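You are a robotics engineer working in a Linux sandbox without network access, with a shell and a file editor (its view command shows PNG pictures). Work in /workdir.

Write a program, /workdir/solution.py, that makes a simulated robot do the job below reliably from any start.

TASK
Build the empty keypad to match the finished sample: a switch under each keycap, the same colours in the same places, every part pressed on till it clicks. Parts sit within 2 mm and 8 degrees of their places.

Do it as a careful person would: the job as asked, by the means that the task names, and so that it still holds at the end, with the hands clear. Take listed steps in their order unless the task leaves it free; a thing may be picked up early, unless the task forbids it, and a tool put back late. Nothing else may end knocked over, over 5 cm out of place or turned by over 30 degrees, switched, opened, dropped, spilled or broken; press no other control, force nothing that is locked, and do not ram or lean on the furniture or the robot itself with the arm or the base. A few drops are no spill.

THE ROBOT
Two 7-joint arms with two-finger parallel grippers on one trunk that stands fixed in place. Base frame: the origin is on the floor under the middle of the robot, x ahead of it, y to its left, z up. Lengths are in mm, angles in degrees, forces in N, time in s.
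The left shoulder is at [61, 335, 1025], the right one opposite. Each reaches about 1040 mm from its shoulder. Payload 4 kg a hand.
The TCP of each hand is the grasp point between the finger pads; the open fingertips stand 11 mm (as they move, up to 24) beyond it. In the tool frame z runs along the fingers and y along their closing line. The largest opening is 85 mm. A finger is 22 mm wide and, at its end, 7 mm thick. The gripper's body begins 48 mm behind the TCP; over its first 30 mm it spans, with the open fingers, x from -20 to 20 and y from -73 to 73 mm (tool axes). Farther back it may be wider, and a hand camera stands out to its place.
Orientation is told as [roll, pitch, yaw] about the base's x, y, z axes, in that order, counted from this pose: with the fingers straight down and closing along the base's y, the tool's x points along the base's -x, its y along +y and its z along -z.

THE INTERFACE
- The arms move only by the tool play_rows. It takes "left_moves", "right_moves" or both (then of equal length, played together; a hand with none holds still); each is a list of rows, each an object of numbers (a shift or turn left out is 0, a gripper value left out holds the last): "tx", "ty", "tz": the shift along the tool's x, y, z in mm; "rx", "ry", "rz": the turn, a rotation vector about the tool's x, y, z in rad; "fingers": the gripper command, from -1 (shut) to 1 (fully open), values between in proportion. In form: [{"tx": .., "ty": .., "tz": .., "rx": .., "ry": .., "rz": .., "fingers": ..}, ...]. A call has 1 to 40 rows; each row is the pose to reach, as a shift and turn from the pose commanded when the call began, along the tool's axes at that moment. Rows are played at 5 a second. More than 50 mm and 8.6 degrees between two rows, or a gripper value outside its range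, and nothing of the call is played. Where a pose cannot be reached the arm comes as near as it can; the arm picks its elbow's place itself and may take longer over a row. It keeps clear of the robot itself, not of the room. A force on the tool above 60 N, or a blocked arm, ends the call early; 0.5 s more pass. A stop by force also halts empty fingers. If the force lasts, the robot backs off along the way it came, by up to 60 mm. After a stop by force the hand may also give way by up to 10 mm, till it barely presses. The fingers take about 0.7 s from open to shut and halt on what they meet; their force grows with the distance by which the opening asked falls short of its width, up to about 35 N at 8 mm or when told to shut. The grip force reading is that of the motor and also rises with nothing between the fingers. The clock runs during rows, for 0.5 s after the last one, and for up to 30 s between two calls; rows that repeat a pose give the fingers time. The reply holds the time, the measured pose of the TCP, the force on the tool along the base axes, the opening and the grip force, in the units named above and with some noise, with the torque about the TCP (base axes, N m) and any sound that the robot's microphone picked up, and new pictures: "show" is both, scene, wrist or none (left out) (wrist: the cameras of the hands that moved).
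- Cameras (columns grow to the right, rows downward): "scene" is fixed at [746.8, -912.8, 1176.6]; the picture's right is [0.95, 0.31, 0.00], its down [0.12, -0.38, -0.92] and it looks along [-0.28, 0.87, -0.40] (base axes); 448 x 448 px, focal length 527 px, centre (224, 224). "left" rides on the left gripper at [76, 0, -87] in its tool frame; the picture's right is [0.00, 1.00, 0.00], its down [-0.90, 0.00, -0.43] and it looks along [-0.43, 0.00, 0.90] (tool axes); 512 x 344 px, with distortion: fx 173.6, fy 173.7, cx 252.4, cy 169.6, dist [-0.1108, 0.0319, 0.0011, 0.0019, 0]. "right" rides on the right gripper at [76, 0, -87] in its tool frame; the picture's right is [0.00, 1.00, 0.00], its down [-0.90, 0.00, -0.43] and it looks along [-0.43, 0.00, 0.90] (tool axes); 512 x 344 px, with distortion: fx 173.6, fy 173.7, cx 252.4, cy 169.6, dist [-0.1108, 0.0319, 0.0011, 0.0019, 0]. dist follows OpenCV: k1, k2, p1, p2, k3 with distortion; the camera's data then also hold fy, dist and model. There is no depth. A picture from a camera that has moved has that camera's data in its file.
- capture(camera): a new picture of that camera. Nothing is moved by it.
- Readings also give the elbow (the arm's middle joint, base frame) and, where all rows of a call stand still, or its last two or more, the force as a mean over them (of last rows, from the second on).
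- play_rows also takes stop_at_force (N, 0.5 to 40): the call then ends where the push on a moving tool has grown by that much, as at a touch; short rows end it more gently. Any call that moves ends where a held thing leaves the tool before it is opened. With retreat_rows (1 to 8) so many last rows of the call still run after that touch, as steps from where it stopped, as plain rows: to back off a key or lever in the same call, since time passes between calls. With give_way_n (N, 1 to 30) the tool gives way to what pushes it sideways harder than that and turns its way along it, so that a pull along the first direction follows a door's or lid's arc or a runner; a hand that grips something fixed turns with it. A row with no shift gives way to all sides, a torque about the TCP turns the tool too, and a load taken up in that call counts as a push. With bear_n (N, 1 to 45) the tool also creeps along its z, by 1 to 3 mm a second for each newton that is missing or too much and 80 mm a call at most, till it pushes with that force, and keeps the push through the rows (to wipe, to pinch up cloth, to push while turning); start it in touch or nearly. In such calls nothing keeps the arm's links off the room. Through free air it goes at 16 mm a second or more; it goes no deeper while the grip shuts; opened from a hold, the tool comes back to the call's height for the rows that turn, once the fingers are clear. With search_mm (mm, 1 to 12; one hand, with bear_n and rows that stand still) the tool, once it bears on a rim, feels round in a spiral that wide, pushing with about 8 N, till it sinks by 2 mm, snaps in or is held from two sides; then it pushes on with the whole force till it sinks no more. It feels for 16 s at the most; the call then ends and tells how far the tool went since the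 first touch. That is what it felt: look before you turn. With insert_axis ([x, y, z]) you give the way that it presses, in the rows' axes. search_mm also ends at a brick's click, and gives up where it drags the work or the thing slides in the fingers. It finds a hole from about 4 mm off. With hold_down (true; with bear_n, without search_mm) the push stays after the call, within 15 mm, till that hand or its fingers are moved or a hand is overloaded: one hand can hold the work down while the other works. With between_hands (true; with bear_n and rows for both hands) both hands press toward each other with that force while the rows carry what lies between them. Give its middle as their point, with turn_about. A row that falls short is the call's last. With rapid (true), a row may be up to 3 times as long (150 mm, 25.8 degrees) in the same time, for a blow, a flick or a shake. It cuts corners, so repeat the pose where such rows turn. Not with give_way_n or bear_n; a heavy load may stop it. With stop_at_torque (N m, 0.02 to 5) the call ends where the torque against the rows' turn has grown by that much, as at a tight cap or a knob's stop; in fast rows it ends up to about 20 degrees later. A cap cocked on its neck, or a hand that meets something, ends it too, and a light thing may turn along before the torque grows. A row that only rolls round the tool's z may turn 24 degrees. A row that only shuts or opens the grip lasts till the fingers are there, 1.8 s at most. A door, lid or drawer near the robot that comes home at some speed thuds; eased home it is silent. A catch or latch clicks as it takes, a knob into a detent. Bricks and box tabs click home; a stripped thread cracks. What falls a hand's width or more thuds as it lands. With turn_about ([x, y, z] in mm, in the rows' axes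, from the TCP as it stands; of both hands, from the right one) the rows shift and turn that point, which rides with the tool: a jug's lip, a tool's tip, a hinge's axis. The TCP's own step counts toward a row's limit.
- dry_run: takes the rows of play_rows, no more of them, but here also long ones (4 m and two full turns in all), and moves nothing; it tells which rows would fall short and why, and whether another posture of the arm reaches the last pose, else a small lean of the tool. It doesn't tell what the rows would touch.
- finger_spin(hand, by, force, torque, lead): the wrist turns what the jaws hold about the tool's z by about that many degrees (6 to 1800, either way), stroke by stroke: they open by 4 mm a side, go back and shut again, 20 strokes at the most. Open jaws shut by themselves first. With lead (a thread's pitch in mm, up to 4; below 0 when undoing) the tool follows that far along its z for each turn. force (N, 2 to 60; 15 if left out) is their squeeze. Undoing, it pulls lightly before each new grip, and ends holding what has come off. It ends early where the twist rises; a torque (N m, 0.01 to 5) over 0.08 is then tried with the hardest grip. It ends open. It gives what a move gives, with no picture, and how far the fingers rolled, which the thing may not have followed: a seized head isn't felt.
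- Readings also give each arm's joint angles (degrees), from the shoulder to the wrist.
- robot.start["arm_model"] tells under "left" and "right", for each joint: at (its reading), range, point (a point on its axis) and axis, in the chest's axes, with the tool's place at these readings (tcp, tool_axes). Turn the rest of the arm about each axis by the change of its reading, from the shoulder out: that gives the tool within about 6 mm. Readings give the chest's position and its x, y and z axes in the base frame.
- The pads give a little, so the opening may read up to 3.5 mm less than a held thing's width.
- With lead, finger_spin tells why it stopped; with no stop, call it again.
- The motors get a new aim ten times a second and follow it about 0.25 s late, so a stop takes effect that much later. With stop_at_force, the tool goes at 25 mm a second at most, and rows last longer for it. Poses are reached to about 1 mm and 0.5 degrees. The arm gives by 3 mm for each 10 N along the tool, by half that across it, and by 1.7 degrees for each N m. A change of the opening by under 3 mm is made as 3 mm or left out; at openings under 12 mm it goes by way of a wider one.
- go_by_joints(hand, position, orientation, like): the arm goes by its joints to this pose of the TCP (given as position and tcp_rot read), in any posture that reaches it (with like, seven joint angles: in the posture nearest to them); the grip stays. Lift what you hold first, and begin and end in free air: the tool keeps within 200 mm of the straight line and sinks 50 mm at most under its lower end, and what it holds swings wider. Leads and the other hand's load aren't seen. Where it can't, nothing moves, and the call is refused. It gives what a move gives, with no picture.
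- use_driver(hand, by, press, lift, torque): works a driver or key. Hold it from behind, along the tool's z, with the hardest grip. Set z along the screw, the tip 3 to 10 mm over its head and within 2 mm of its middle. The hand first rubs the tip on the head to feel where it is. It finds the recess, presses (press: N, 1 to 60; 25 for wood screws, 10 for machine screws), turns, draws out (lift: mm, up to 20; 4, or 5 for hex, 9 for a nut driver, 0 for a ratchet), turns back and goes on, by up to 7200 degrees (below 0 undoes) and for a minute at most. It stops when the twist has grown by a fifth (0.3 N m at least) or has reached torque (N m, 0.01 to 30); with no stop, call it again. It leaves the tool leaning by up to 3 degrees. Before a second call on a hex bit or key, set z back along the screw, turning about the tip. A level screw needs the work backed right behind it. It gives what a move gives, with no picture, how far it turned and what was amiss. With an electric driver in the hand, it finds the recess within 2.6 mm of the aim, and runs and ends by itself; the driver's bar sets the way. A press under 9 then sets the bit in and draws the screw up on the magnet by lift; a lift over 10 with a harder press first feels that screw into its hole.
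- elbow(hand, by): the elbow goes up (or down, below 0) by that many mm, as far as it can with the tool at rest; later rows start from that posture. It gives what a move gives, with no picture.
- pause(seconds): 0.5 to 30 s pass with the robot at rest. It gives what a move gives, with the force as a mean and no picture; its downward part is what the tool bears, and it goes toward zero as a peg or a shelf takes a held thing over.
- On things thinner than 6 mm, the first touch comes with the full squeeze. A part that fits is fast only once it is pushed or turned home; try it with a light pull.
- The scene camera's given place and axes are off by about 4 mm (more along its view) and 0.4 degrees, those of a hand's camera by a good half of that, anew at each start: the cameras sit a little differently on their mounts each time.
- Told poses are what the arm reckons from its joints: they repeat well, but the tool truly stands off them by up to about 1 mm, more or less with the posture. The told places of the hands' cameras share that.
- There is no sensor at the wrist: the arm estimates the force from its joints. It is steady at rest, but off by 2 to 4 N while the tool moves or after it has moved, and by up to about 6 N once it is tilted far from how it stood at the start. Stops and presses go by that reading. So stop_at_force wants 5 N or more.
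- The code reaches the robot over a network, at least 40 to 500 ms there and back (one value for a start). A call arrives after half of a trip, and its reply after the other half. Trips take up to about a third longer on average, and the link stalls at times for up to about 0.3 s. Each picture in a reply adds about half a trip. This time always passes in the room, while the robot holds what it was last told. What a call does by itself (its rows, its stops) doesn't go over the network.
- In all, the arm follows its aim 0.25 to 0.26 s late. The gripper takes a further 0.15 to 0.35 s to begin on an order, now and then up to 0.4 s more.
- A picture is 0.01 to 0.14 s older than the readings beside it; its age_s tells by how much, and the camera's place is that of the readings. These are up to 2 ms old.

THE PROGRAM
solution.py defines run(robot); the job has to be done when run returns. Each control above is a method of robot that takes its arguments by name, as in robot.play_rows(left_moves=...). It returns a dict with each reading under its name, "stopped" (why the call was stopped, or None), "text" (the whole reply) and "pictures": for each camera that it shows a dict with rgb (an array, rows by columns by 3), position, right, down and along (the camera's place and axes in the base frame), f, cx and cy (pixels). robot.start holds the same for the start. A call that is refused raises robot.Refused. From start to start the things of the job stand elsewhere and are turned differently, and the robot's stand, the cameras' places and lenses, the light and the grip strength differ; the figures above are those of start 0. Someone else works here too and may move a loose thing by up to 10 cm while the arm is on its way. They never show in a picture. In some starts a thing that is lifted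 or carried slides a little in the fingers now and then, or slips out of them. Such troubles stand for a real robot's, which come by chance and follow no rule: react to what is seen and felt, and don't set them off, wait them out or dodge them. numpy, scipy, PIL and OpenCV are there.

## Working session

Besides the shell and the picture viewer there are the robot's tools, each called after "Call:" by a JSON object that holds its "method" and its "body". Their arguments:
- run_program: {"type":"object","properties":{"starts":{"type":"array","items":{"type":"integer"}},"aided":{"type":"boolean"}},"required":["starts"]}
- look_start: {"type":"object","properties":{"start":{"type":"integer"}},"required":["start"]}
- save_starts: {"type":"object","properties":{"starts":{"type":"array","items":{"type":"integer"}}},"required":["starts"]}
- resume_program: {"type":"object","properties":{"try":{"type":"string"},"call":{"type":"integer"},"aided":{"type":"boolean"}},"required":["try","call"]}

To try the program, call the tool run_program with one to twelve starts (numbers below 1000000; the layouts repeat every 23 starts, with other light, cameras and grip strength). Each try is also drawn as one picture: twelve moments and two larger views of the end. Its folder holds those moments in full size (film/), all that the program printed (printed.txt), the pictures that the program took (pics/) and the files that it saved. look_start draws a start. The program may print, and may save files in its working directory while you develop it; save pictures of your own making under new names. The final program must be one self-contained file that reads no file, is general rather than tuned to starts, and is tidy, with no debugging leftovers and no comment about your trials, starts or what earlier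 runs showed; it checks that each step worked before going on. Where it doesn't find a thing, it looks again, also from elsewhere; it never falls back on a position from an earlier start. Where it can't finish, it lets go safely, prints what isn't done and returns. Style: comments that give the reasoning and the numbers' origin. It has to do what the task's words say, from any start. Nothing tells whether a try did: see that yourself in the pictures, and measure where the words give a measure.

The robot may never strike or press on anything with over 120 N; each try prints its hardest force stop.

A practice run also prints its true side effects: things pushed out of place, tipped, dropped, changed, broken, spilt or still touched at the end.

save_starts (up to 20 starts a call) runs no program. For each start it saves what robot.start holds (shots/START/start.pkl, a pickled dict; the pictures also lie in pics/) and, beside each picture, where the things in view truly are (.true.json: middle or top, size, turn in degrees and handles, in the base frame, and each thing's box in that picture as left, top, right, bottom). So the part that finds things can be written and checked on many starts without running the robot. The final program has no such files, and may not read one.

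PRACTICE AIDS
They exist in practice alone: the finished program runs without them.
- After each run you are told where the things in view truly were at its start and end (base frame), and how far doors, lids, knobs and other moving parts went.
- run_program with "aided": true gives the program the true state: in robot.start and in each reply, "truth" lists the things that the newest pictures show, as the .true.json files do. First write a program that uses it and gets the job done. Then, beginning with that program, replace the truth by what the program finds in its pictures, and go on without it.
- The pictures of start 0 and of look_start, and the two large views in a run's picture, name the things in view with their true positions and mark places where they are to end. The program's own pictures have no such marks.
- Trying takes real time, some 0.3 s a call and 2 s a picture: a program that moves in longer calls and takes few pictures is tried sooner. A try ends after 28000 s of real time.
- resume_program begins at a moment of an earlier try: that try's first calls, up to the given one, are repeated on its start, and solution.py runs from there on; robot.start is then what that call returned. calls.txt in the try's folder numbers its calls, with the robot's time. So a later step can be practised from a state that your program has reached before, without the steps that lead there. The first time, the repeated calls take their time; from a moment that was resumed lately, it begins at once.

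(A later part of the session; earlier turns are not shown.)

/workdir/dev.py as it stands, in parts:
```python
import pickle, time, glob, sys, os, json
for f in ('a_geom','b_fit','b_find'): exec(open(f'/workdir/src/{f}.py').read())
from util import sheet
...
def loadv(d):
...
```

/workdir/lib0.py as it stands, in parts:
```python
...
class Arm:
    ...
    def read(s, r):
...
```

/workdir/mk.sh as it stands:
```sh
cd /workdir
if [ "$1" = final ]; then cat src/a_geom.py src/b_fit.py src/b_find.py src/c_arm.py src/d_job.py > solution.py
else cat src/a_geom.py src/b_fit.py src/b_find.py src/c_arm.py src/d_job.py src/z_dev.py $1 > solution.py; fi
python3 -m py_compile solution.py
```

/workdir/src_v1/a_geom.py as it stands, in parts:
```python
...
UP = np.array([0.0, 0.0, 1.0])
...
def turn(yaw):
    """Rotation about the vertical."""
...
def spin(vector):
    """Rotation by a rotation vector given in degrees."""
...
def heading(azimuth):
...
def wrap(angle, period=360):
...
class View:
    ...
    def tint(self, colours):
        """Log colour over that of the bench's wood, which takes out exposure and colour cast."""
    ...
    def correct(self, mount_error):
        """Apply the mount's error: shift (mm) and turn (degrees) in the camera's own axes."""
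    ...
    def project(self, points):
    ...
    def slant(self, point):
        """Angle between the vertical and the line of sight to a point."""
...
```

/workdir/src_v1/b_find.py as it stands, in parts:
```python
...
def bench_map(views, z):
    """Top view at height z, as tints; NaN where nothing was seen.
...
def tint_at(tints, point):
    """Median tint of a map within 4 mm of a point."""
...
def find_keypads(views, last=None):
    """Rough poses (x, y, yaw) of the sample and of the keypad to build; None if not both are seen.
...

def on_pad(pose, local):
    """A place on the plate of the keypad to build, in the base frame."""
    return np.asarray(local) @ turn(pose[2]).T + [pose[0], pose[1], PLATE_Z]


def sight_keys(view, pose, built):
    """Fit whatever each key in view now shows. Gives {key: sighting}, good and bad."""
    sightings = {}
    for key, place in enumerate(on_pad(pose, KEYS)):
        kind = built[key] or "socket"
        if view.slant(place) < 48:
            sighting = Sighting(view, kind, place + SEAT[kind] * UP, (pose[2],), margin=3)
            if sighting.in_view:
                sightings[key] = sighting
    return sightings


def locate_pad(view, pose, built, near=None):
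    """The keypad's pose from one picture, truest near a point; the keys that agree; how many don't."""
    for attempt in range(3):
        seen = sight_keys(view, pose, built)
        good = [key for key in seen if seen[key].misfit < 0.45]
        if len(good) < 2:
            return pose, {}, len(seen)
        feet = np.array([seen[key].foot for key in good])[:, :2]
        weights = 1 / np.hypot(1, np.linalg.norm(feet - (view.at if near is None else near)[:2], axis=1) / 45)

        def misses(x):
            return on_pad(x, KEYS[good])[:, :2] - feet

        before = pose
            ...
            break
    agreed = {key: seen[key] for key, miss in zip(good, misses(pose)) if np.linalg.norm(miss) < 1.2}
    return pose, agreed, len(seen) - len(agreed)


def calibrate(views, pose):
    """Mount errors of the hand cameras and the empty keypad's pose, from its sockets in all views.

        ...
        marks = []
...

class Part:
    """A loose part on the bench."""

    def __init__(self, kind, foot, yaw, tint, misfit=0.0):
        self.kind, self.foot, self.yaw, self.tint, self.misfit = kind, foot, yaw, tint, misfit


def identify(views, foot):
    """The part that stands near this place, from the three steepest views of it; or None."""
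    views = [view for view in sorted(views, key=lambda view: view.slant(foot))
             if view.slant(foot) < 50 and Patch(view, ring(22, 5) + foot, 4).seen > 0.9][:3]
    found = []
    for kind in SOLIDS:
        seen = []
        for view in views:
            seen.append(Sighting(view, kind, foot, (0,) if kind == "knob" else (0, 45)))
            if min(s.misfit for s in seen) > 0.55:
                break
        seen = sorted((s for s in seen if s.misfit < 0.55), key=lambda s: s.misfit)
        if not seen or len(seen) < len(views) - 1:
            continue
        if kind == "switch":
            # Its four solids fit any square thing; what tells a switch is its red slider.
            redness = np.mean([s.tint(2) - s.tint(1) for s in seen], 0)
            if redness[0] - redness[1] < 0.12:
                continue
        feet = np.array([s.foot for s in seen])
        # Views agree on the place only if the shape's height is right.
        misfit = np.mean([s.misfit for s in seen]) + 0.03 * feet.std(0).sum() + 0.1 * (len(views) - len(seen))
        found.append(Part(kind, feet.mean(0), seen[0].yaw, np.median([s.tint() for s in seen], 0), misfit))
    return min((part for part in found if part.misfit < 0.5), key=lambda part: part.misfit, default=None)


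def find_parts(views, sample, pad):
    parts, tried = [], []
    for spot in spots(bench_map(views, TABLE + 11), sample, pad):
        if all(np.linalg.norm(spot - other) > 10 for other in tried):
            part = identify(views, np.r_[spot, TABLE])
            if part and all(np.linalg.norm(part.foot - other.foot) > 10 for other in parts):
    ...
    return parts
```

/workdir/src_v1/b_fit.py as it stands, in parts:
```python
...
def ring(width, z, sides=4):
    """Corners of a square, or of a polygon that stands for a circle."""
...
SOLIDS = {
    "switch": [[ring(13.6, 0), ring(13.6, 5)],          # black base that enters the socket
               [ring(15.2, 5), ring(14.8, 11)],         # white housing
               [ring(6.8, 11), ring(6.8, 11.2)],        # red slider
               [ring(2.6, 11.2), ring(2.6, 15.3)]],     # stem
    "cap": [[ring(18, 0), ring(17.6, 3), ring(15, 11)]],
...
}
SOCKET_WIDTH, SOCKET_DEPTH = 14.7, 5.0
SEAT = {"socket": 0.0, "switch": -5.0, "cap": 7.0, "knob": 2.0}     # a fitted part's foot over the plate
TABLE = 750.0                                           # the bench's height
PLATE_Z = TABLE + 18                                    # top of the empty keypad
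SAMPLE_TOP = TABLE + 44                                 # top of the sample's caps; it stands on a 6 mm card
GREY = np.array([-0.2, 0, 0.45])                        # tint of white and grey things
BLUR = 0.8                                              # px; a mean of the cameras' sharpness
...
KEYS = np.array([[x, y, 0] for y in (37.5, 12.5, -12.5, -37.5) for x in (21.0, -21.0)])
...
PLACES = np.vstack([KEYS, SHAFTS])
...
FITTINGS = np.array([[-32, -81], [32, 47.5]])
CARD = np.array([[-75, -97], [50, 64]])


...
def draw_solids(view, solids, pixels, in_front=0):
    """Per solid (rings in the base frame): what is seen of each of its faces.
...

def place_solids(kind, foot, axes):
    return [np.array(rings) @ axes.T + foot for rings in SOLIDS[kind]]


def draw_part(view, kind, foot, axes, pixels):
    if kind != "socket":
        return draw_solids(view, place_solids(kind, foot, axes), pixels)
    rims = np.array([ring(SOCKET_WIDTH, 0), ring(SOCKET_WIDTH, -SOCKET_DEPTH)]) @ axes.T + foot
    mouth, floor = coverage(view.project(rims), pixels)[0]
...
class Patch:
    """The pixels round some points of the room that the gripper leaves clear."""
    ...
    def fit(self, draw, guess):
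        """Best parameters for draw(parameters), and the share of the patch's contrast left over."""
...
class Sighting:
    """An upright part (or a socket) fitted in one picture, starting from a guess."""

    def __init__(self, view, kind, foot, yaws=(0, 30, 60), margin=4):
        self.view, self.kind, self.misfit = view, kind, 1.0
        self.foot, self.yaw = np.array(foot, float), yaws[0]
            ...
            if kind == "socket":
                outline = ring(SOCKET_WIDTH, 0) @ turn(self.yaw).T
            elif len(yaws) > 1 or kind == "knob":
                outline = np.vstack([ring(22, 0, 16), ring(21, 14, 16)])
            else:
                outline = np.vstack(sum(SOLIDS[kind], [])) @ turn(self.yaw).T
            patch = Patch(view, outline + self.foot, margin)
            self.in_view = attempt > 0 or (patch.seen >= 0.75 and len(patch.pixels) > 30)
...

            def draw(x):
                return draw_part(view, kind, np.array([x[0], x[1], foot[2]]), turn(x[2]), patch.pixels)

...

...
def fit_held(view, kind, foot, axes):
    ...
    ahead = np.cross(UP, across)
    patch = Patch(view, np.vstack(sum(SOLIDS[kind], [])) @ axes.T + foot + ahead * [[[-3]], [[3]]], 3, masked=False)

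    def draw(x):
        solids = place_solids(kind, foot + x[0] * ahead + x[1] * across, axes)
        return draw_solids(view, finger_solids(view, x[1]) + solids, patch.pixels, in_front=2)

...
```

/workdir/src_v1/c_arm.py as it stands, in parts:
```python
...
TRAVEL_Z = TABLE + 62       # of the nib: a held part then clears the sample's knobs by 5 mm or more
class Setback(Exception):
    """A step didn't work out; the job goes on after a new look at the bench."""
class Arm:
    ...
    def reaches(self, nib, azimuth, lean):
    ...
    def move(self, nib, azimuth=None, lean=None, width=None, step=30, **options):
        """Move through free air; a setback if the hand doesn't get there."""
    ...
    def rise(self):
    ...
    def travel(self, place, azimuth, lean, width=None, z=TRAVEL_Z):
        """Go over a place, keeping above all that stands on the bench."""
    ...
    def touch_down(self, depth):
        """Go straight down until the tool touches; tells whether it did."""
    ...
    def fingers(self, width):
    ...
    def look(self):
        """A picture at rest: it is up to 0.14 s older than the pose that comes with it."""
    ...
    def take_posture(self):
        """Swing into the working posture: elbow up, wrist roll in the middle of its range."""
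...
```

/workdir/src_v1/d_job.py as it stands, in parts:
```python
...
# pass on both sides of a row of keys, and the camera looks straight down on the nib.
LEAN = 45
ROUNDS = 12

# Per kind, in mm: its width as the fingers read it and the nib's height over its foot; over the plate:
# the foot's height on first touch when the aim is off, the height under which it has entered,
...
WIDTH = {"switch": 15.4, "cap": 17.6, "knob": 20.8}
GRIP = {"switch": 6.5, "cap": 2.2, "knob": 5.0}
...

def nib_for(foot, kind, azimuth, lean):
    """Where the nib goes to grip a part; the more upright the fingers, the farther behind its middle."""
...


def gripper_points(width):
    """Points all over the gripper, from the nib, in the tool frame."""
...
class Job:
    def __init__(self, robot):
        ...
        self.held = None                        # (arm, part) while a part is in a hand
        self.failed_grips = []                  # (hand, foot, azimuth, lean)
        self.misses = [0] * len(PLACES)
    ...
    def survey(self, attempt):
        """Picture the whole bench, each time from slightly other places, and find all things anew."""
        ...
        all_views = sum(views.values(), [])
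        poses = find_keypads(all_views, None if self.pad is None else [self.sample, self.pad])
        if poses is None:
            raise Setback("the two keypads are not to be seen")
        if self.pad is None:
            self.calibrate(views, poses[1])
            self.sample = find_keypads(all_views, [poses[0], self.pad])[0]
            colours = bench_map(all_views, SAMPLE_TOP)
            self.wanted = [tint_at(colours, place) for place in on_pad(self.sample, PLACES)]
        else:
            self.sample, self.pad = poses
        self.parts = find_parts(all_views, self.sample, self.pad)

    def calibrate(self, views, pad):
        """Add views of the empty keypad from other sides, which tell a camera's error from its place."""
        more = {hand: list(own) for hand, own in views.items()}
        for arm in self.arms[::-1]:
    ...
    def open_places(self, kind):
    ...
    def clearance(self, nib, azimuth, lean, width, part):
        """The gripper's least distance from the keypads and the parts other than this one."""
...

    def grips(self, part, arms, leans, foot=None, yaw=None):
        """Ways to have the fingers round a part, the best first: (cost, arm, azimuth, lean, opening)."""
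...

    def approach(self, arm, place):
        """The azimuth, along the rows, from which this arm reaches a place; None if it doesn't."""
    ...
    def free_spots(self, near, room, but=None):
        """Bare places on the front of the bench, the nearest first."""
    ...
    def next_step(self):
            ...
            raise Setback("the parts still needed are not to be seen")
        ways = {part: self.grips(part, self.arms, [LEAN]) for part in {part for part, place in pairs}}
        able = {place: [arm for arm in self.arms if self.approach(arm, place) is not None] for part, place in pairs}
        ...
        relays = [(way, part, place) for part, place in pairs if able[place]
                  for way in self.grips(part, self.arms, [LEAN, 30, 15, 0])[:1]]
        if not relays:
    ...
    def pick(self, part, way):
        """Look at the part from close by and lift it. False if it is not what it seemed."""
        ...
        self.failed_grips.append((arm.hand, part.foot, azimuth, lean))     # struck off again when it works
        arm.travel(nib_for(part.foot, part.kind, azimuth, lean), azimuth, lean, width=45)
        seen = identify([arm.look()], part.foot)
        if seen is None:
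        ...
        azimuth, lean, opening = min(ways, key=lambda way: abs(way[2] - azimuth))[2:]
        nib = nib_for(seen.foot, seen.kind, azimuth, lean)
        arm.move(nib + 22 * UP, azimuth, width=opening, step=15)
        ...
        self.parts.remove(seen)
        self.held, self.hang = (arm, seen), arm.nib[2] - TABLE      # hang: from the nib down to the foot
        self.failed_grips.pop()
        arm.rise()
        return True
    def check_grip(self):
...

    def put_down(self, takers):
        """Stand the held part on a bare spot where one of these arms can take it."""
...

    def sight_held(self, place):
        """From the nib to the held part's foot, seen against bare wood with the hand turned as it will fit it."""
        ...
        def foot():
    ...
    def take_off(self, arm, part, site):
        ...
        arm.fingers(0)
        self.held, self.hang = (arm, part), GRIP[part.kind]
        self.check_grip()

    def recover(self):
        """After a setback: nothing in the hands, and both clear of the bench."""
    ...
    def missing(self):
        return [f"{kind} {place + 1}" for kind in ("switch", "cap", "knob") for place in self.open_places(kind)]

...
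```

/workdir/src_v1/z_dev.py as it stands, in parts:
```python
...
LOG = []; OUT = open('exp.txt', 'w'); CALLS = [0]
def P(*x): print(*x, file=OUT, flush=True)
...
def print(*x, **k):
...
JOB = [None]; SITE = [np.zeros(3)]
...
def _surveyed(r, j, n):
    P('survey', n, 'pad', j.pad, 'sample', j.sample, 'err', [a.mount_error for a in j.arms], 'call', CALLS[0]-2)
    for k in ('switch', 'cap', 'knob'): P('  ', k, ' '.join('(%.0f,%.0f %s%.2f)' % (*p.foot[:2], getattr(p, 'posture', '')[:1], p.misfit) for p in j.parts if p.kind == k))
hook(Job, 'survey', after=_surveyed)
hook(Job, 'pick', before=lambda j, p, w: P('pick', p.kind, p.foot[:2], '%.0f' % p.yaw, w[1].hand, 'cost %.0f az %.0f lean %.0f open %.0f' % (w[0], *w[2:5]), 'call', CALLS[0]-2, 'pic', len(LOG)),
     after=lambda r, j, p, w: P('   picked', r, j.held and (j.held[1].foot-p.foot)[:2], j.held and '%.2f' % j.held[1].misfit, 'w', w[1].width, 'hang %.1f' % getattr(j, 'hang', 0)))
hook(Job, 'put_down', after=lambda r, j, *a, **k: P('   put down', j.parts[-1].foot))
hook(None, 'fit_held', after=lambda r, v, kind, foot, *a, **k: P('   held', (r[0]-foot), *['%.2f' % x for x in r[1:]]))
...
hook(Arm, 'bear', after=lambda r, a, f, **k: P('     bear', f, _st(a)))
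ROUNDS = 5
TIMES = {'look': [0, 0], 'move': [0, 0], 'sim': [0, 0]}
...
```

```bash
cd /workdir; export OMP_NUM_THREADS=1; python3 - <<'E'
import re
def sub(f,a,b,n=1):
    s=open(f).read(); assert s.count(a)>=1,(f,a); assert n==0 or s.count(a)==n,(f,a,s.count(a)); open(f,'w').write(s.replace(a,b))
f='src/b_fit.py'
sub(f,'''SOCKET_WIDTH, SOCKET_DEPTH = 14.7, 5.0
''','''MIDDLE = {"switch": 8.0, "cap": 5.5, "knob": 8.5}       # height of the middle of the faces that are gripped
# The tilts at which a part can rest, from its shape: upright, on its side, and on its head.
TILTS = {"switch": (0, 90, 145), "cap": (0, 99, 180), "knob": (0, 90, 180)}
SOCKET_WIDTH, SOCKET_DEPTH = 14.7, 5.0
''')
sub(f,'''def place_solids(kind, foot, axes):
    return [np.array(rings) @ axes.T + foot for rings in SOLIDS[kind]]


def draw_part(view, kind, foot, axes, pixels):
    if kind != "socket":
        return draw_solids(view, place_solids(kind, foot, axes), pixels)
''','''def resting(kind, tilt):
    """A part's solids with its top tilted towards +x; the origin is on the ground under its middle."""
    solids = [(np.array(rings) - MIDDLE[kind] * UP) @ spin([0, tilt, 0]).T for rings in SOLIDS[kind]]
    return [solid - min(other[..., 2].min() for other in solids) * UP for solid in solids]


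SHAPES = {(kind, tilt): resting(kind, tilt) for kind in SOLIDS for tilt in TILTS[kind]}


def place_solids(kind, tilt, foot, axes):
    return [solid @ axes.T + foot for solid in SHAPES[kind, tilt]]


def corners(solids):
    return np.vstack([solid.reshape(-1, 3) for solid in solids])


def draw_part(view, kind, tilt, foot, axes, pixels):
    if kind != "socket":
        return draw_solids(view, place_solids(kind, tilt, foot, axes), pixels)
''')
sub(f,'''    """An upright part (or a socket) fitted in one picture, starting from a guess."""

    def __init__(self, view, kind, foot, yaws=(0, 30, 60), margin=4):
''','''    """A resting part (or a socket) fitted in one picture, starting from a guess."""

    def __init__(self, view, kind, foot, yaws, tilt=0, margin=4):
''')
sub(f,'''                outline = ring(SOCKET_WIDTH, 0) @ turn(self.yaw).T
            elif len(yaws) > 1 or kind == "knob":
                outline = np.vstack([ring(22, 0, 16), ring(21, 14, 16)])
            else:
                outline = np.vstack(sum(SOLIDS[kind], [])) @ turn(self.yaw).T
''','''                outline = ring(SOCKET_WIDTH, 0) @ turn(self.yaw).T
            elif len(yaws) > 1 or kind == "knob":
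                outline = np.vstack([ring(22, 0, 16), ring(21, 14, 16)])
            else:
                outline = corners(SHAPES[kind, tilt]) @ turn(self.yaw).T
''')
sub(f,'return draw_part(view, kind, np.array(','return draw_part(view, kind, tilt, np.array(')
sub(f,'np.vstack(sum(SOLIDS[kind], [])) @ axes.T + foot + ahead','corners(place_solids(kind, 0, foot, axes)) + ahead')
sub(f,'solids = place_solids(kind, foot + x[0]','solids = place_solids(kind, 0, foot + x[0]')
sub(f,'''CARD = np.array([[-75, -97], [50, 64]])
''','''CARD = np.array([[-75, -97], [50, 64]])
''')
sub(f,'''SAMPLE_TOP = TABLE + 44                                 # top of the sample's caps; it stands on a 6 mm card
''','''SAMPLE_Z = PLATE_Z + 8                                  # of the sample, which stands on a card
SAMPLE_TOP = SAMPLE_Z + 18                              # of the sample's caps
''')
f='src/b_find.py'
sub(f,'''def on_pad(pose, local):
    """A place on the plate of the keypad to build, in the base frame."""
    return np.asarray(local) @ turn(pose[2]).T + [pose[0], pose[1], PLATE_Z]


def sight_keys(view, pose, built):''','''def on_pad(pose, local, z=PLATE_Z):
    """A place on a keypad's plate, in the base frame."""
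    return np.asarray(local) @ turn(pose[2]).T + [pose[0], pose[1], z]


def sight_keys(view, pose, built, z):''')
sub(f,'enumerate(on_pad(pose, KEYS)):','enumerate(on_pad(pose, KEYS, z)):')
sub(f,'def locate_pad(view, pose, built, near=None):','def locate_pad(view, pose, built, z=PLATE_Z, near=None):')
sub(f,'seen = sight_keys(view, pose, built)','seen = sight_keys(view, pose, built, z)')
sub(f,'''def calibrate(views, pose):''','''def confirm_pad(views, rough, built, z):
    """A keypad's pose from the shapes of its keys; None if too few of them are found.

    The rows repeat, so a rough pose may be a whole key off: the one that explains most keys wins."""
    views = sorted(views, key=lambda view: view.slant(on_pad(rough, [0, 0, 0], z)))[:4]
    best = (0, None)
    for shift in (0, -25, 25):
        guess = np.r_[on_pad(rough, [0, shift, 0])[:2], rough[2]]
        found = [locate_pad(view, guess, built, z) for view in views]
        count = sum(len(agreed) for pose, agreed, others in found)
        if count > best[0] and count > 2 * sum(others for pose, agreed, others in found):
            best = (count, max(found, key=lambda one: len(one[1]))[0])
    return best[1]


def calibrate(views, pose):''')
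E
cat > t_a.py <<'E'
from dev import *
for d in sorted(glob.glob('runs/014_*')):
    V=loadv(d); err={v.hand:v.rec['err'] for v in V[20:]}
    for v in V: v.correct(err.get(v.hand,v.rec['err']))
    vs=V[:12]
    s,p=find_keypads(vs)
    vv=sorted(vs,key=lambda v:v.slant(on_pad(s,[0,0,0],SAMPLE_Z)))[:4]
    t=time.time();print(d,s,confirm_pad(vs,s,['cap']*8,SAMPLE_Z),p,confirm_pad(vs,p,[None]*8,PLATE_Z),time.time()-t)
    for sh in (0,-25,25):
        g=np.r_[on_pad(s,[0,sh,0])[:2],s[2]]
        print('  ',sh,[(len(a),o,pp.round(1).tolist()) for pp,a,o in (locate_pad(v,g,['cap']*8,SAMPLE_Z) for v in vv)])
E
python3 t_a.py
```

```text
runs/014_start1 [ 727.5 -246.5    6. ] [ 730.15 -272.04    6.24] [699. -44.   0.] [700.19 -43.73   0.12] 4.417288541793823
   0 [(6, 2, [727.4, -247.3, 6.3]), (5, 3, [727.0, -249.1, 6.0]), (0, 0, [727.5, -246.5, 6.0]), (4, 2, [727.1, -246.1, 6.7])]
   -25 [(8, 0, [730.1, -272.0, 6.2]), (6, 2, [729.6, -273.6, 6.3]), (0, 0, [730.1, -271.4, 6.0]), (4, 0, [730.2, -271.2, 6.5])]
   25 [(4, 4, [724.6, -222.5, 6.4]), (2, 4, [724.4, -224.7, 6.0]), (0, 0, [724.9, -221.6, 6.0]), (4, 4, [724.2, -221.2, 6.7])]
runs/014_start2 [ 774. -374.  -12.] [ 775.18 -374.88  -12.29] [750. -92.   0.] [750.02 -93.47  -0.05] 4.555843353271484
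   0 [(8, 0, [775.2, -374.9, -12.3]), (7, 1, [775.7, -374.2, -12.1]), (0, 0, [774.0, -374.0, -12.0]), (0, 0, [774.0, -374.0, -12.0])]
   -25 [(6, 2, [769.7, -399.4, -12.5]), (5, 2, [770.6, -398.4, -12.2]), (0, 0, [768.8, -398.5, -12.0]), (0, 0, [768.8, -398.5, -12.0])]
   25 [(6, 2, [780.4, -350.7, -12.3]), (6, 2, [780.9, -349.9, -12.4]), (0, 0, [779.2, -349.5, -12.0]), (0, 0, [779.2, -349.5, -12.0])]
runs/014_start3 [ 738. -230.    6.] [ 737.72 -229.96    6.64] [748.5   7.    0. ] [749.75   6.61  -0.17] 4.559785842895508
   0 [(8, 0, [737.7, -230.0, 6.6]), (5, 3, [737.0, -231.1, 6.4]), (6, 2, [737.9, -227.2, 6.3]), (0, 0, [738.0, -230.0, 6.0])]
   -25 [(6, 2, [740.8, -254.7, 7.0]), (3, 5, [740.1, -256.9, 8.5]), (5, 1, [740.4, -251.4, 5.9]), (0, 0, [740.6, -254.9, 6.0])]
   25 [(6, 2, [734.8, -205.2, 6.5]), (4, 2, [734.4, -206.0, 6.7]), (5, 3, [735.1, -202.4, 6.2]), (0, 0, [735.4, -205.1, 6.0])]
runs/014_start4 [ 726.  -111.5    0. ] None [699. 106.   0.] [699.72 105.17   0.03] 6.867827653884888
   0 [(5, 3, [725.6, -110.2, 0.2]), (3, 5, [725.0, -114.9, 0.4]), (0, 0, [726.0, -111.5, 0.0]), (5, 1, [726.0, -108.7, 0.3])]
   -25 [(4, 4, [725.7, -135.1, 0.5]), (1, 7, [724.9, -142.5, 1.2]), (0, 0, [726.0, -136.5, 0.0]), (3, 1, [726.1, -133.2, 0.3])]
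   25 [(6, 2, [725.4, -85.3, 0.1]), (2, 6, [724.9, -90.1, 0.2]), (0, 0, [726.0, -86.5, 0.0]), (5, 3, [725.9, -83.7, 0.3])]
```

```bash
cd /workdir; export OMP_NUM_THREADS=1; cat > t_a.py <<'E'
from dev import *
ims=[]
for d in sorted(glob.glob('runs/014_*')):
    V=loadv(d); err={v.hand:v.rec['err'] for v in V[20:]}
    for v in V: v.correct(err.get(v.hand,v.rec['err']))
    vs=V[:12]
    s,p=find_keypads(vs)
    if 'start1' in d: s=np.array([730.1,-272,6.2])
    vv=[v for v in sorted(vs,key=lambda v:v.slant(on_pad(s,[0,0,0],SAMPLE_Z)))[:4]]
    for dz in (-4,-2,0,2):
        print(d[-6:],dz,[(len(a),o,pp.round(1).tolist(),'%.2f'%np.median([x.misfit for x in a.values()])) for pp,a,o in (locate_pad(v,s,['cap']*8,SAMPLE_Z+dz) for v in vv) if a])
    for v in vv[:2]:
        u=v.project(on_pad(s,[0,-10,0],SAMPLE_Z)).round().astype(int)
        im=cv2.copyMakeBorder(v.rgb.astype(np.uint8),100,100,100,100,0)[u[1]+40:u[1]+160,u[0]+10:u[0]+190]
        ims.append(cv2.resize(im,None,fx=2,fy=2,interpolation=cv2.INTER_CUBIC))
cv2.imwrite('v/a.png',np.vstack([np.hstack(ims[:4]),np.hstack(ims[4:])])[...,::-1])
E
python3 t_a.py
```

```text
start1 -4 [(8, 0, [730.3, -272.8, 6.3], '0.18'), (5, 3, [730.1, -270.8, 6.4], '0.19')]
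start1 -2 [(8, 0, [730.2, -272.4, 6.3], '0.15'), (6, 2, [729.8, -272.2, 6.4], '0.21')]
start1 0 [(8, 0, [730.1, -272.1, 6.3], '0.14'), (6, 2, [729.6, -273.6, 6.3], '0.21')]
start1 2 [(6, 2, [730.0, -271.6, 6.2], '0.15'), (4, 4, [729.4, -275.0, 6.2], '0.24')]
start2 -4 [(8, 0, [776.4, -374.5, -12.2], '0.08'), (7, 1, [777.2, -377.3, -12.1], '0.18')]
start2 -2 [(8, 0, [775.9, -374.7, -12.2], '0.08'), (7, 1, [776.4, -375.8, -12.1], '0.18')]
start2 0 [(8, 0, [775.2, -374.9, -12.3], '0.08'), (7, 1, [775.7, -374.2, -12.1], '0.18')]
start2 2 [(5, 3, [774.6, -375.1, -12.3], '0.08'), (6, 2, [775.0, -372.6, -12.1], '0.16')]
start3 -4 [(8, 0, [738.1, -229.9, 6.7], '0.07'), (4, 4, [737.7, -227.5, 6.7], '0.18'), (6, 2, [738.4, -230.8, 6.4], '0.19')]
start3 -2 [(8, 0, [737.9, -230.0, 6.7], '0.07'), (4, 4, [737.5, -229.3, 6.6], '0.18'), (6, 2, [738.1, -229.1, 6.4], '0.16')]
start3 0 [(8, 0, [737.7, -230.0, 6.6], '0.07'), (5, 3, [737.0, -231.1, 6.4], '0.20'), (6, 2, [737.9, -227.2, 6.3], '0.17')]
start3 2 [(7, 1, [737.6, -229.9, 6.7], '0.07'), (5, 2, [736.8, -233.2, 6.5], '0.20'), (4, 4, [737.6, -225.3, 6.3], '0.19')]
start4 -4 [(8, 0, [725.6, -111.4, 0.4], '0.16'), (6, 2, [725.2, -112.4, 0.7], '0.25'), (5, 1, [726.0, -112.1, -0.0], '0.19')]
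start4 -2 [(6, 2, [725.6, -110.8, 0.4], '0.16'), (4, 4, [725.1, -113.5, 0.5], '0.25'), (5, 1, [726.1, -110.4, 0.3], '0.17')]
start4 0 [(5, 3, [725.6, -110.2, 0.2], '0.14'), (3, 5, [725.0, -114.9, 0.4], '0.25'), (5, 1, [726.0, -108.7, 0.3], '0.17')]
start4 2 [(3, 5, [725.6, -109.8, 0.3], '0.21'), (2, 6, [724.6, -116.0, 0.3], '0.25'), (5, 1, [725.9, -106.8, 0.4], '0.17')]
```

View /workdir/v/a.png

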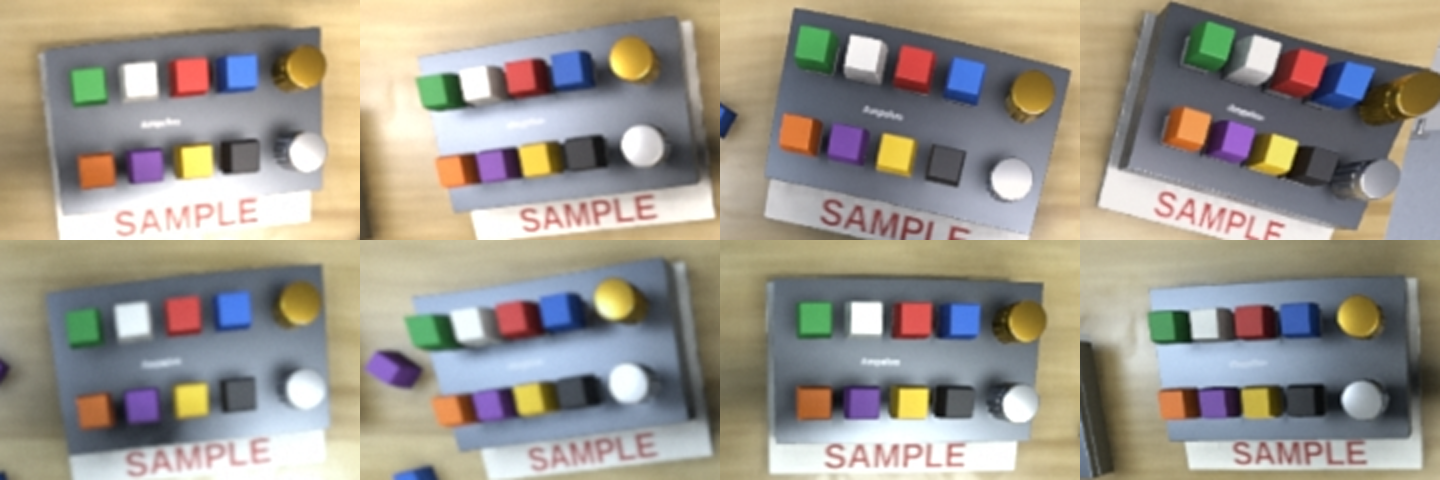

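```bash
cd /workdir; export OMP_NUM_THREADS=1; cat > ed.py <<'E'
def sub(f,a,b,n=1):
    f='/workdir/src/'+f+'.py'
    s=open(f).read(); assert s.count(a)>=1,(f,a); assert n==0 or s.count(a)==n,(f,a,s.count(a)); open(f,'w').write(s.replace(a,b))
def between(f,a,b,new):
    """replace from the start of a up to (not including) b"""
    f='/workdir/src/'+f+'.py'
    s=open(f).read(); assert s.count(a)==1,(a,s.count(a)); i=s.index(a); j=len(s) if b is None else s.index(b,i+1); open(f,'w').write(s[:i]+new+s[j:])
E
python3 - <<'E'
from ed import *
sub('b_fit','SAMPLE_Z = PLATE_Z + 8  ','SAMPLE_Z = PLATE_Z + 6  ')
between('b_find','def confirm_pad','def calibrate','''def confirm_pad(views, rough, built, z):
    """A keypad's pose from the shapes of its keys; None if too few of them are found.

    The rows repeat, so a rough pose may be a whole key off: the one that explains most keys wins."""
    views = sorted(views, key=lambda view: view.slant(on_pad(rough, [0, 0, 0], z)))[:4]
    best = (5, None)
    for shift in (0, -25, 25):
        guess = np.r_[on_pad(rough, [0, shift, 0])[:2], rough[2]]
        found = [locate_pad(view, guess, built, z, tolerance=2.5) for view in views]
        count = len({key for pose, agreed, others in found for key in agreed})
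        if count > best[0]:
            best = (count, max(found, key=lambda one: len(one[1]))[0])
    return best[1]


''')
sub('b_find','z=PLATE_Z, near=None):','z=PLATE_Z, near=None, tolerance=1.2):')
sub('b_find','np.linalg.norm(miss) < 1.2}','np.linalg.norm(miss) < tolerance}')
E
cat > t_a.py <<'E'
from dev import *
for d in sorted(glob.glob('runs/014_*')+glob.glob('runs/007_*')):
    try: V=loadv(d)
    except Exception as e: print(d,'skip',e); continue
    err={v.hand:v.rec.get('err',np.zeros(6)) for v in V[20:]}
    for v in V: v.correct(err.get(v.hand,v.rec.get('err',np.zeros(6))))
    S=[i for i,v in enumerate(V) if v.tag=='survey']
    for k in range(0,len(S),12):
        vs=[V[i] for i in S[k:k+12]]
        if k==0: s,p=find_keypads(vs)
        else: s,p=find_keypads(vs,[s,p])
        out=[]
        for rough,built,z in ((s,['cap']*8,SAMPLE_Z),(p,vs[0].rec['built'],PLATE_Z)):
            vv=sorted(vs,key=lambda v:v.slant(on_pad(rough,[0,0,0],z)))[:4]
            out.append([len({k for v in vv for k in locate_pad(v,np.r_[on_pad(rough,[0,sh,0])[:2],rough[2]],built,z,tolerance=2.5)[1]}) for sh in (0,-25,25)])
        print(d[-10:],k,s,p,out)
E
python3 t_a.py
```

```text
Traceback (most recent call last):
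  File "/workdir/t_a.py", line 13, in <module>
    for rough,built,z in ((s,['cap']*8,SAMPLE_Z),(p,vs[0].rec['built'],PLATE_Z)):
                                                    ~~~~~~~~~^^^^^^^^^
KeyError: 'built'
```

```bash
cd /workdir; export OMP_NUM_THREADS=1; sed -i "s/+glob.glob('runs\/007_\*')//" t_a.py; python3 t_a.py
```

```text
014_start1 0 [ 730.5 -272.     6. ] [699. -44.   0.] [[8, 6, 6], [8, 6, 6]]
014_start1 12 [ 730.5 -272.     6. ] [699. -41.   0.] [[8, 7, 6], [8, 6, 6]]
014_start1 24 [ 730.5 -272.     6. ] [699. -41.   0.] [[8, 6, 6], [8, 6, 6]]
014_start1 36 [ 730.5 -272.     6. ] [699.  -42.5   0. ] [[8, 6, 6], [8, 6, 5]]
014_start1 48 [ 730.5 -272.     6. ] [697.5 -42.5   0. ] [[8, 7, 6], [8, 6, 5]]
014_start2 0 [ 775.5 -374.   -15. ] [750. -92.   0.] [[8, 6, 6], [8, 6, 6]]
014_start2 12 [ 775.5 -375.5  -15. ] [750.  -93.5   0. ] [[8, 6, 6], [8, 6, 5]]
014_start3 0 [ 738. -230.    6.] [748.5   7.    0. ] [[8, 6, 6], [8, 6, 6]]
014_start3 12 [ 736.5 -230.     6. ] [748.5   7.    0. ] [[8, 7, 6], [8, 4, 6]]
014_start4 0 [ 726.  -111.5    0. ] [699. 106.   0.] [[8, 6, 6], [8, 6, 6]]
```

```bash
cd /workdir; export OMP_NUM_THREADS=1; python3 - <<'E'
from ed import *
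between('b_find','class Part:','def find_parts','''class Part:
    """A loose part; if it is tilted, its top points along its yaw."""

    def __init__(self, kind, foot, yaw, tilt, tint, misfit=0.0):
        self.kind, self.foot, self.yaw, self.tilt, self.tint, self.misfit = kind, foot, yaw, tilt, tint, misfit


def fit_part(views, kind, tilt, foot):
    """A part of this kind and tilt, fitted in each of the views; None if it doesn't fit."""
    yaws = range(0, 360, 45) if tilt % 180 else (0,) if kind == "knob" else (0, 45)
    seen = []
    for view in views:
        seen.append(Sighting(view, kind, foot, yaws, tilt))
        if min(s.misfit for s in seen) > 0.55:
            break
    seen = sorted((s for s in seen if s.misfit < 0.55), key=lambda s: s.misfit)
    if not seen or len(seen) < len(views) - 1:
        return None
    if kind == "switch" and not tilt:
        # Its four solids fit any square thing; what tells a switch is its red slider.
        redness = np.mean([s.tint(2) - s.tint(1) for s in seen], 0)
        if redness[0] - redness[1] < 0.12:
            return None
    feet = np.array([s.foot for s in seen])
    # Views agree on the place only if the shape's height is right.
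    misfit = np.mean([s.misfit for s in seen]) + 0.03 * feet.std(0).sum() + 0.1 * (len(views) - len(seen))
    return Part(kind, feet.mean(0), seen[0].yaw, tilt, np.median([s.tint() for s in seen], 0), misfit)


def identify(views, foot, shapes=[(kind, 0) for kind in SOLIDS]):
    """The part that rests near this place, from the three steepest views of it; or None."""
    views = [view for view in sorted(views, key=lambda view: view.slant(foot))
             if view.slant(foot) < 50 and Patch(view, ring(22, 5) + foot, 4).seen > 0.9][:3]
    found = filter(None, (fit_part(views, kind, tilt, foot) for kind, tilt in shapes))
    return min((part for part in found if part.misfit < 0.5), key=lambda part: part.misfit, default=None)


''')
f='d_job'
sub(f,'''LEAN = 45
ROUNDS = 12
''','''LEAN = 45
LEANS = (60, 45, 30, 15, 0, -15, -30)           # beyond these the body or the camera nears the bench
ROUNDS = 25
''')
between(f,'def nib_for','def gripper_points','''def nib_for(part, azimuth, lean):
    """Where the nib goes to grip a part; the more upright the fingers, the farther behind its middle.

    With the fingers leaning back, the pads' other corner is the lowest."""
    height = (2.5 if part.tilt else GRIP[part.kind]) + 22 * np.sin(np.radians(max(0, -lean)))
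    return part.foot + height * UP - 11 * (1 - min(lean, LEAN) / LEAN) * heading(azimuth)


def righting(part, azimuth, lean):
    """For a part gripped like this: the lean that brings it nearest to upright, and the tilt then left."""
    upright = lean + (part.tilt if abs(wrap(azimuth - part.yaw)) < 90 else -part.tilt)
    return min(((other, wrap(upright - other)) for other in LEANS), key=lambda way: abs(way[1]))


''')
between(f,'''        if self.pad is None:
            self.calibrate(views''','''        self.parts = find_parts''','''        if self.pad is None:
            self.calibrate(views, poses[1])
            poses = find_keypads(all_views, [poses[0], self.pad]) or poses
        sample = confirm_pad(all_views, poses[0], ["cap"] * len(KEYS), SAMPLE_Z)
        pad = confirm_pad(all_views, poses[1], self.built, PLATE_Z)
        if sample is None or pad is None:
            raise Setback("the keypads' keys are not seen well enough")
        self.sample, self.pad = sample, pad
        if self.wanted is None:
            colours = bench_map(all_views, SAMPLE_TOP)
            self.wanted = [tint_at(colours, place) for place in on_pad(sample, PLACES)]
''')
sub(f,'None if self.pad is None else [self.sample, self.pad])','None if self.sample is None else [self.sample, self.pad])')
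between(f,'    def grips(','    def approach','''    def handling(self, part, arm, azimuth, lean):
        """The cost of having the fingers round a part in this way, and their opening."""
        nib = nib_for(part, azimuth, lean)
        if not (arm.reaches(nib, azimuth, lean) and arm.reaches(np.r_[nib[:2], TRAVEL_Z], azimuth, lean)):
            return np.inf, 0
        for opening in WIDTH[part.kind] + np.array([12, 6]):
            gap, intrusion = self.clearance(nib, azimuth, lean, opening, part)
            if gap > 2.5:
                break
        failures = sum(hand == arm.hand and np.linalg.norm(at - part.foot) < 15
                       and abs(turned - azimuth) + abs(leant - lean) < 10 for hand, at, turned, leant in self.failed)
        return (100 * max(0, 2.5 - gap) + 2 * max(0, 8 - gap) + 10 * intrusion + 60 * failures
                + abs(azimuth + 50 * arm.side) / 10), opening

    def grips(self, part, arms, leans):
        """Ways to pick a part up, the best first: (cost, arm, azimuth, lean, opening)."""
        ways = []
        for azimuth in wrap(part.yaw + np.arange(0, 360, 180 if part.tilt % 180 else 15 if part.kind == "knob" else 90)):
            for lean in leans:
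                # A tipped part falls upright from 30 degrees; one on its head needs two turns.
                unturned = abs(righting(part, azimuth, lean)[1]) - 90 * (part.tilt > 120)
                awkward = abs(lean - LEAN) / 10 + max(0, unturned) / 5 + max(0, unturned - 30) * 2
                for arm in arms:
                    cost, opening = self.handling(part, arm, azimuth, lean)
                    if cost < np.inf:
                        ways.append((cost + awkward, arm, azimuth, lean, opening))
        return sorted(ways, key=lambda way: way[0])

''')
sub(f,'self.failed_grips = []                  #','self.failed = []                        #')
sub(f,'self.failed_grips','self.failed',0)
sub(f,'''        ways = {part: self.grips(part, self.arms, [LEAN]) for part in {part for part, place in pairs}}''',
'''        ways = {part: [] if part.tilt else self.grips(part, self.arms, [LEAN]) for part in dict(pairs)}''')
sub(f,'self.grips(part, self.arms, [LEAN, 30, 15, 0])[:1]','self.grips(part, self.arms, LEANS)[:1]')
sub(f,'nib_for(part.foot, part.kind, azimuth, lean), azimuth, lean, width=45)','nib_for(part, azimuth, lean), azimuth, lean, width=45)')
sub(f,'seen = identify([arm.look()], part.foot)','seen = identify([arm.look()], part.foot, [(part.kind, part.tilt)])')
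sub(f,'nib_for(seen.foot, seen.kind, azimuth, lean)','nib_for(seen, azimuth, lean)')
sub(f,'''arm.nib[2] - TABLE      # hang: from the nib down to the foot
''','''arm.nib[2] - TABLE      # hang: from the nib down to the foot
        self.righted = righting(seen, azimuth, lean)
''')
between(f,'    def put_down','    def sight_held','''    def landings(self, arm, part, takers):
        """Ways to put the held part down so that it can be taken again: (cost, it then, azimuth, opening)."""
        lean, left = self.righted
        tilt = min(TILTS[part.kind], key=lambda tilt: abs(tilt - abs(left)))
        for spot in self.free_spots((arm.nib + np.r_[self.pad[0] - 120, self.pad[1], TABLE]) / 2, 45):
            for azimuth in arm.side * np.array([-60, -90, -30, 0, 30, 60, 90]):
                landed = Part(part.kind, spot, azimuth + 180 * (left < 0), tilt, part.tint)
                cost, opening = self.handling(landed, arm, azimuth, lean)
                onward = cost < 20 and self.grips(landed, *((self.arms, LEANS) if tilt else (takers, [LEAN])))
                if onward and onward[0][0] < 25:
                    yield landed, azimuth, opening

    def put_down(self, takers):
        """Put the held part on a bare spot, as upright as the hand can turn it, for one of these arms."""
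        arm, part = self.held
        for landed, azimuth, opening in self.landings(arm, part, takers):
            break
        else:
            raise Setback("there is no room to put a part down")
        lean = self.righted[0]
        self.failed.append((arm.hand, landed.foot, azimuth, lean))
        nib = nib_for(landed, azimuth, lean)
        arm.travel(nib, azimuth, lean)
        arm.move(nib + 18 * UP, step=15)
        arm.touch_down(28)
        self.check_grip()
        arm.fingers(opening)
        self.held = None
        self.failed.pop()
        self.parts.append(landed)
        arm.rise()

''')
sub(f,'''        self.held, self.hang = (arm, part), GRIP[part.kind]
''','''        self.held, self.hang, self.righted = (arm, part), GRIP[part.kind], (LEAN, 0)
''')
sub(f,'''        return [f"{kind} {place + 1}" for kind in ("switch", "cap", "knob") for place in self.open_places(kind)]''',
'''        return ([f"switch {k + 1}" for k in self.open_places("switch")]
                + [f"cap {k + 1}" for k in range(len(KEYS)) if self.built[k] != "cap"]
                + [f"knob {k + 1 - len(KEYS)}" for k in self.open_places("knob")])''')
sub('z_dev',"'(%.0f,%.0f %s%.2f)' % (*p.foot[:2], getattr(p, 'posture', '')[:1], p.misfit)","'(%.0f,%.0f %s%.2f)' % (*p.foot[:2], 't%d ' % p.tilt if p.tilt else '', p.misfit)")
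sub('z_dev',"P('   put down', j.parts[-1].foot)","P('   put down', j.parts[-1].foot, 'yaw', j.parts[-1].yaw, 'tilt', j.parts[-1].tilt, 'righted', j.righted)")
sub('z_dev',"'%.0f' % p.yaw,","'%.0f t%d' % (p.yaw, p.tilt),")
sub('z_dev',"ROUNDS = 5","ROUNDS = 8")
E
cat > x_tip.py <<'E'

# experiment: lay parts on their side and on their head, and picture them
def tip(job, part, want):
    """pick with the steepest turn backwards, and lay down at the wanted tilt"""
    ways = [w for w in job.grips(part, job.arms, [60]) if part.tilt == 0 or abs(wrap(w[2] - part.yaw)) > 90]
    if not ways: P('no way'); return None
    if not job.pick(part, ways[0]): P('pick false'); return None
    job.righted = (-30, -want)
    job.put_down(job.arms)
    return job.parts[-1]
def shots(job, part):
    arm = job.arms[0] if not job.arms[0].resting else job.arms[1]
    for az, lean in ((-50 * arm.side, 45), (0, 15), (-90*arm.side, -15)):
        try:
            arm.travel(nib_for(part, az, lean), az, lean, width=45); v = arm.look()
            P('   shot', len(LOG)-1, [(k, t, '%.2f' % p.misfit, '%.0f' % p.yaw, (p.foot-part.foot)[:2]) for k, t in SHAPES if k == part.kind for p in [fit_part([v], k, t, part.foot)] if p])
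        except Setback as e: P('!!', e)
def build(job):
    JOB[0] = job
    for arm in job.arms: arm.take_posture()
    job.survey(0)
    todo = []
    for kind, n in (('switch', 2), ('cap', 4), ('knob', 2)):
        todo += [(p, 1 + i % 2) for i, p in enumerate(sorted([p for p in job.parts if p.kind == kind and p.misfit < 0.37], key=lambda p: p.foot[0])[:n])]
    for part, times in todo:
        try:
            for k in range(times):
                part = tip(job, part, TILTS[part.kind][k + 1])
                if part is None: break
                shots(job, part)
        except (Setback, job.robot.Refused) as e:
            P('!!', e); job.recover()
    for n in (0, 1):
        try: job.survey(n)
        except Setback as e: P('!!', e)
Job.build = build
E
sh mk.sh x_tip.py
```

```text
(no output)
```

Call:
{"method": "run_program", "body": {"starts": [0,3], "aided": true}}

```text
start 0: the program crashed; ended at 377 s after 120 calls; force stops 0; side effects: pad key green is still touched; picture: runs/015_start0/film.png
truly, at the start (base frame, mm): key switch middle [663.0, 186.0, 758.0], turned 126.0 degrees; key switch middle [625.0, 62.0, 758.0], turned -24.0 degrees; key switch middle [604.0, 228.0, 758.0], turned -166.0 degrees; key switch middle [567.0, -84.0, 758.0], turned 75.0 degrees; key switch middle [738.0, 256.0, 758.0], turned 34.0 degrees; key switch middle [726.0, 128.0, 758.0], turned -101.0 degrees; key switch middle [679.0, 103.0, 758.0], turned 58.0 degrees; key switch middle [669.0, 241.0, 758.0], turned -128.0 degrees; green keycap middle [534.0, -291.0, 756.0], turned 92.0 degrees; white keycap middle [536.0, -133.0, 756.0], turned -171.0 degrees; red keycap middle [516.0, -86.0, 756.0], turned -87.0 degrees; blue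 keycap middle [592.0, -124.0, 756.0], turned -180.0 degrees; orange keycap middle [712.0, -430.0, 756.0], turned -83.0 degrees; purple keycap middle [581.0, -234.0, 756.0], turned 27.0 degrees; yellow keycap middle [565.0, 74.0, 756.0], turned -60.0 degrees; black keycap middle [562.0, -359.0, 756.0], turned -24.0 degrees
truly, at the end (base frame, mm): key switch middle [663.0, 186.0, 758.0], turned 126.0 degrees; key switch middle [625.0, 62.0, 758.0], turned -24.0 degrees; key switch middle [593.0, 124.0, 758.0], turned -150.0 degrees; key switch middle [577.0, 8.0, 758.0], turned 84.0 degrees; key switch middle [738.0, 256.0, 758.0], turned 34.0 degrees; key switch middle [726.0, 128.0, 758.0], turned -101.0 degrees; key switch middle [679.0, 103.0, 758.0], turned 58.0 degrees; key switch middle [669.0, 241.0, 758.0], turned -128.0 degrees; green keycap middle [676.0, 60.0, 819.0], turned 63.0 degrees; white keycap middle [536.0, -133.0, 756.0], turned -171.0 degrees; red keycap middle [546.0, -187.0, 759.0], turned -30.0 degrees; blue keycap middle [592.0, -124.0, 756.0], turned -180.0 degrees; orange keycap middle [712.0, -430.0, 756.0], turned -83.0 degrees; purple keycap middle [581.0, -234.0, 756.0], turned 27.0 degrees; yellow keycap middle [565.0, 74.0, 756.0], turned -60.0 degrees; black keycap middle [562.0, -359.0, 756.0], turned -24.0 degrees
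Traceback (most recent call last):
  File "solution.py", line 1228, in build
    part = tip(job, part, TILTS[part.kind][k + 1])
  File "solution.py", line 1209, in tip
    job.put_down(job.arms)
    ~~~~~~~~~~~~^^^^^^^^^^
  File "solution.py", line 1151, in g
    r = f(*a, **k)
  File "solution.py", line 1004, in put_down
    arm.travel(nib, azimuth, lean)
    ~~~~~~~~~~^^^^^^^^^^^^^^^^^^^^
  File "solution.py", line 672, in travel
    self.move([*place[:2], z], azimuth, lean, width)
    ~~~~~~~~~^^^^^^^^^^^^^^^^^^^^^^^^^^^^^^^^^^^^^^^
  File "solution.py", line 662, in move
    raise Setback(f"the {self.hand} hand didn't get to {nib.round()}: {self.stopped or 'out of reach'}")
<run_path>.Setback: the right hand didn't get to [672.  70. 812.]: out of reach

During handling of the above exception, another exception occurred:

Traceback (most recent call last):
  File "solution.py", line 1196, in run
    try: _run(robot)
         ~~~~^^^^^^^
  File "solution.py", line 1131, in run
    job.build()
    ~~~~~~~~~^^
  File "solution.py", line 1232, in build
    P('!!', e); job.recover()
                ~~~~~~~~~~~^^
  File "solution.py", line 1102, in recover
    self.put_down(self.arms)
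    ~~~~~~~~~~~~~^^^^^^^^^^^
  File "solution.py", line 1151, in g
    r = f(*a, **k)
  File "solution.py", line 1004, in put_down
    arm.travel(nib, azimuth, lean)
    ~~~~~~~~~~^^^^^^^^^^^^^^^^^^^^
  File "solution.py", line 672, in travel
    self.move([*place[:2], z], azimuth, lean, width)
    ~~~~~~~~~^^^^^^^^^^^^^^^^^^^^^^^^^^^^^^^^^^^^^^^
  File "solution.py", line 662, in move
    raise Setback(f"the {self.hand} hand didn't get to {nib.round()}: {self.stopped or 'out of reach'}")
<run_path>.Setback: the right hand didn't get to [696.  70. 812.]: out of reach

start 3: the program ran to its end; ended at 654 s after 243 calls; force stops 0; side effects: none; picture: runs/015_start3/film.png
truly, at the start (base frame, mm): key switch middle [691.0, 147.0, 758.0], turned 114.0 degrees; key switch middle [794.0, 146.0, 758.0], turned -43.0 degrees; key switch middle [625.0, 220.0, 758.0], turned -61.0 degrees; key switch middle [732.0, 394.0, 758.0], turned -75.0 degrees; key switch middle [639.0, 158.0, 758.0], turned -69.0 degrees; key switch middle [641.0, 289.0, 758.0], turned -147.0 degrees; key switch middle [724.0, 196.0, 758.0], turned -159.0 degrees; key switch middle [650.0, 324.0, 758.0], turned 80.0 degrees; green keycap middle [667.0, -9.0, 756.0], turned -120.0 degrees; white keycap middle [643.0, 58.0, 756.0], turned 30.0 degrees; red keycap middle [632.0, -267.0, 756.0], turned -136.0 degrees; blue keycap middle [664.0, -121.0, 756.0], turned -167.0 degrees; orange keycap middle [581.0, -259.0, 756.0], turned -108.0 degrees; purple keycap middle [738.0, -124.0, 756.0], turned 140.0 degrees; yellow keycap middle [581.0, -125.0, 756.0], turned -46.0 degrees; black keycap middle [610.0, -191.0, 756.0], turned -101.0 degrees
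truly, at the end (base frame, mm): key switch middle [691.0, 147.0, 758.0], turned 114.0 degrees; key switch middle [794.0, 146.0, 758.0], turned -43.0 degrees; key switch middle [591.0, 103.0, 758.0], turned -151.0 degrees; key switch middle [732.0, 394.0, 758.0], turned -75.0 degrees; key switch middle [591.0, 54.0, 758.0], turned -154.0 degrees; key switch middle [641.0, 289.0, 758.0], turned -147.0 degrees; key switch middle [724.0, 196.0, 758.0], turned -159.0 degrees; key switch middle [650.0, 324.0, 758.0], turned 80.0 degrees; green keycap middle [667.0, -9.0, 756.0], turned -120.0 degrees; white keycap middle [643.0, 58.0, 756.0], turned 30.0 degrees; red keycap middle [632.0, -267.0, 756.0], turned -136.0 degrees; blue keycap middle [664.0, -121.0, 756.0], turned -167.0 degrees; orange keycap middle [613.0, -104.0, 759.0], turned 90.0 degrees; purple keycap middle [738.0, -124.0, 756.0], turned 140.0 degrees; yellow keycap middle [609.0, -36.0, 756.0], turned -86.0 degrees; black keycap middle [642.0, -66.0, 759.0], turned -30.0 degrees
Not done: switch 1, switch 2, switch 3, switch 4, switch 5, switch 6, switch 7, switch 8, cap 1, cap 2, cap 3, cap 4, cap 5, cap 6, cap 7, cap 8, knob 1, knob 2
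```

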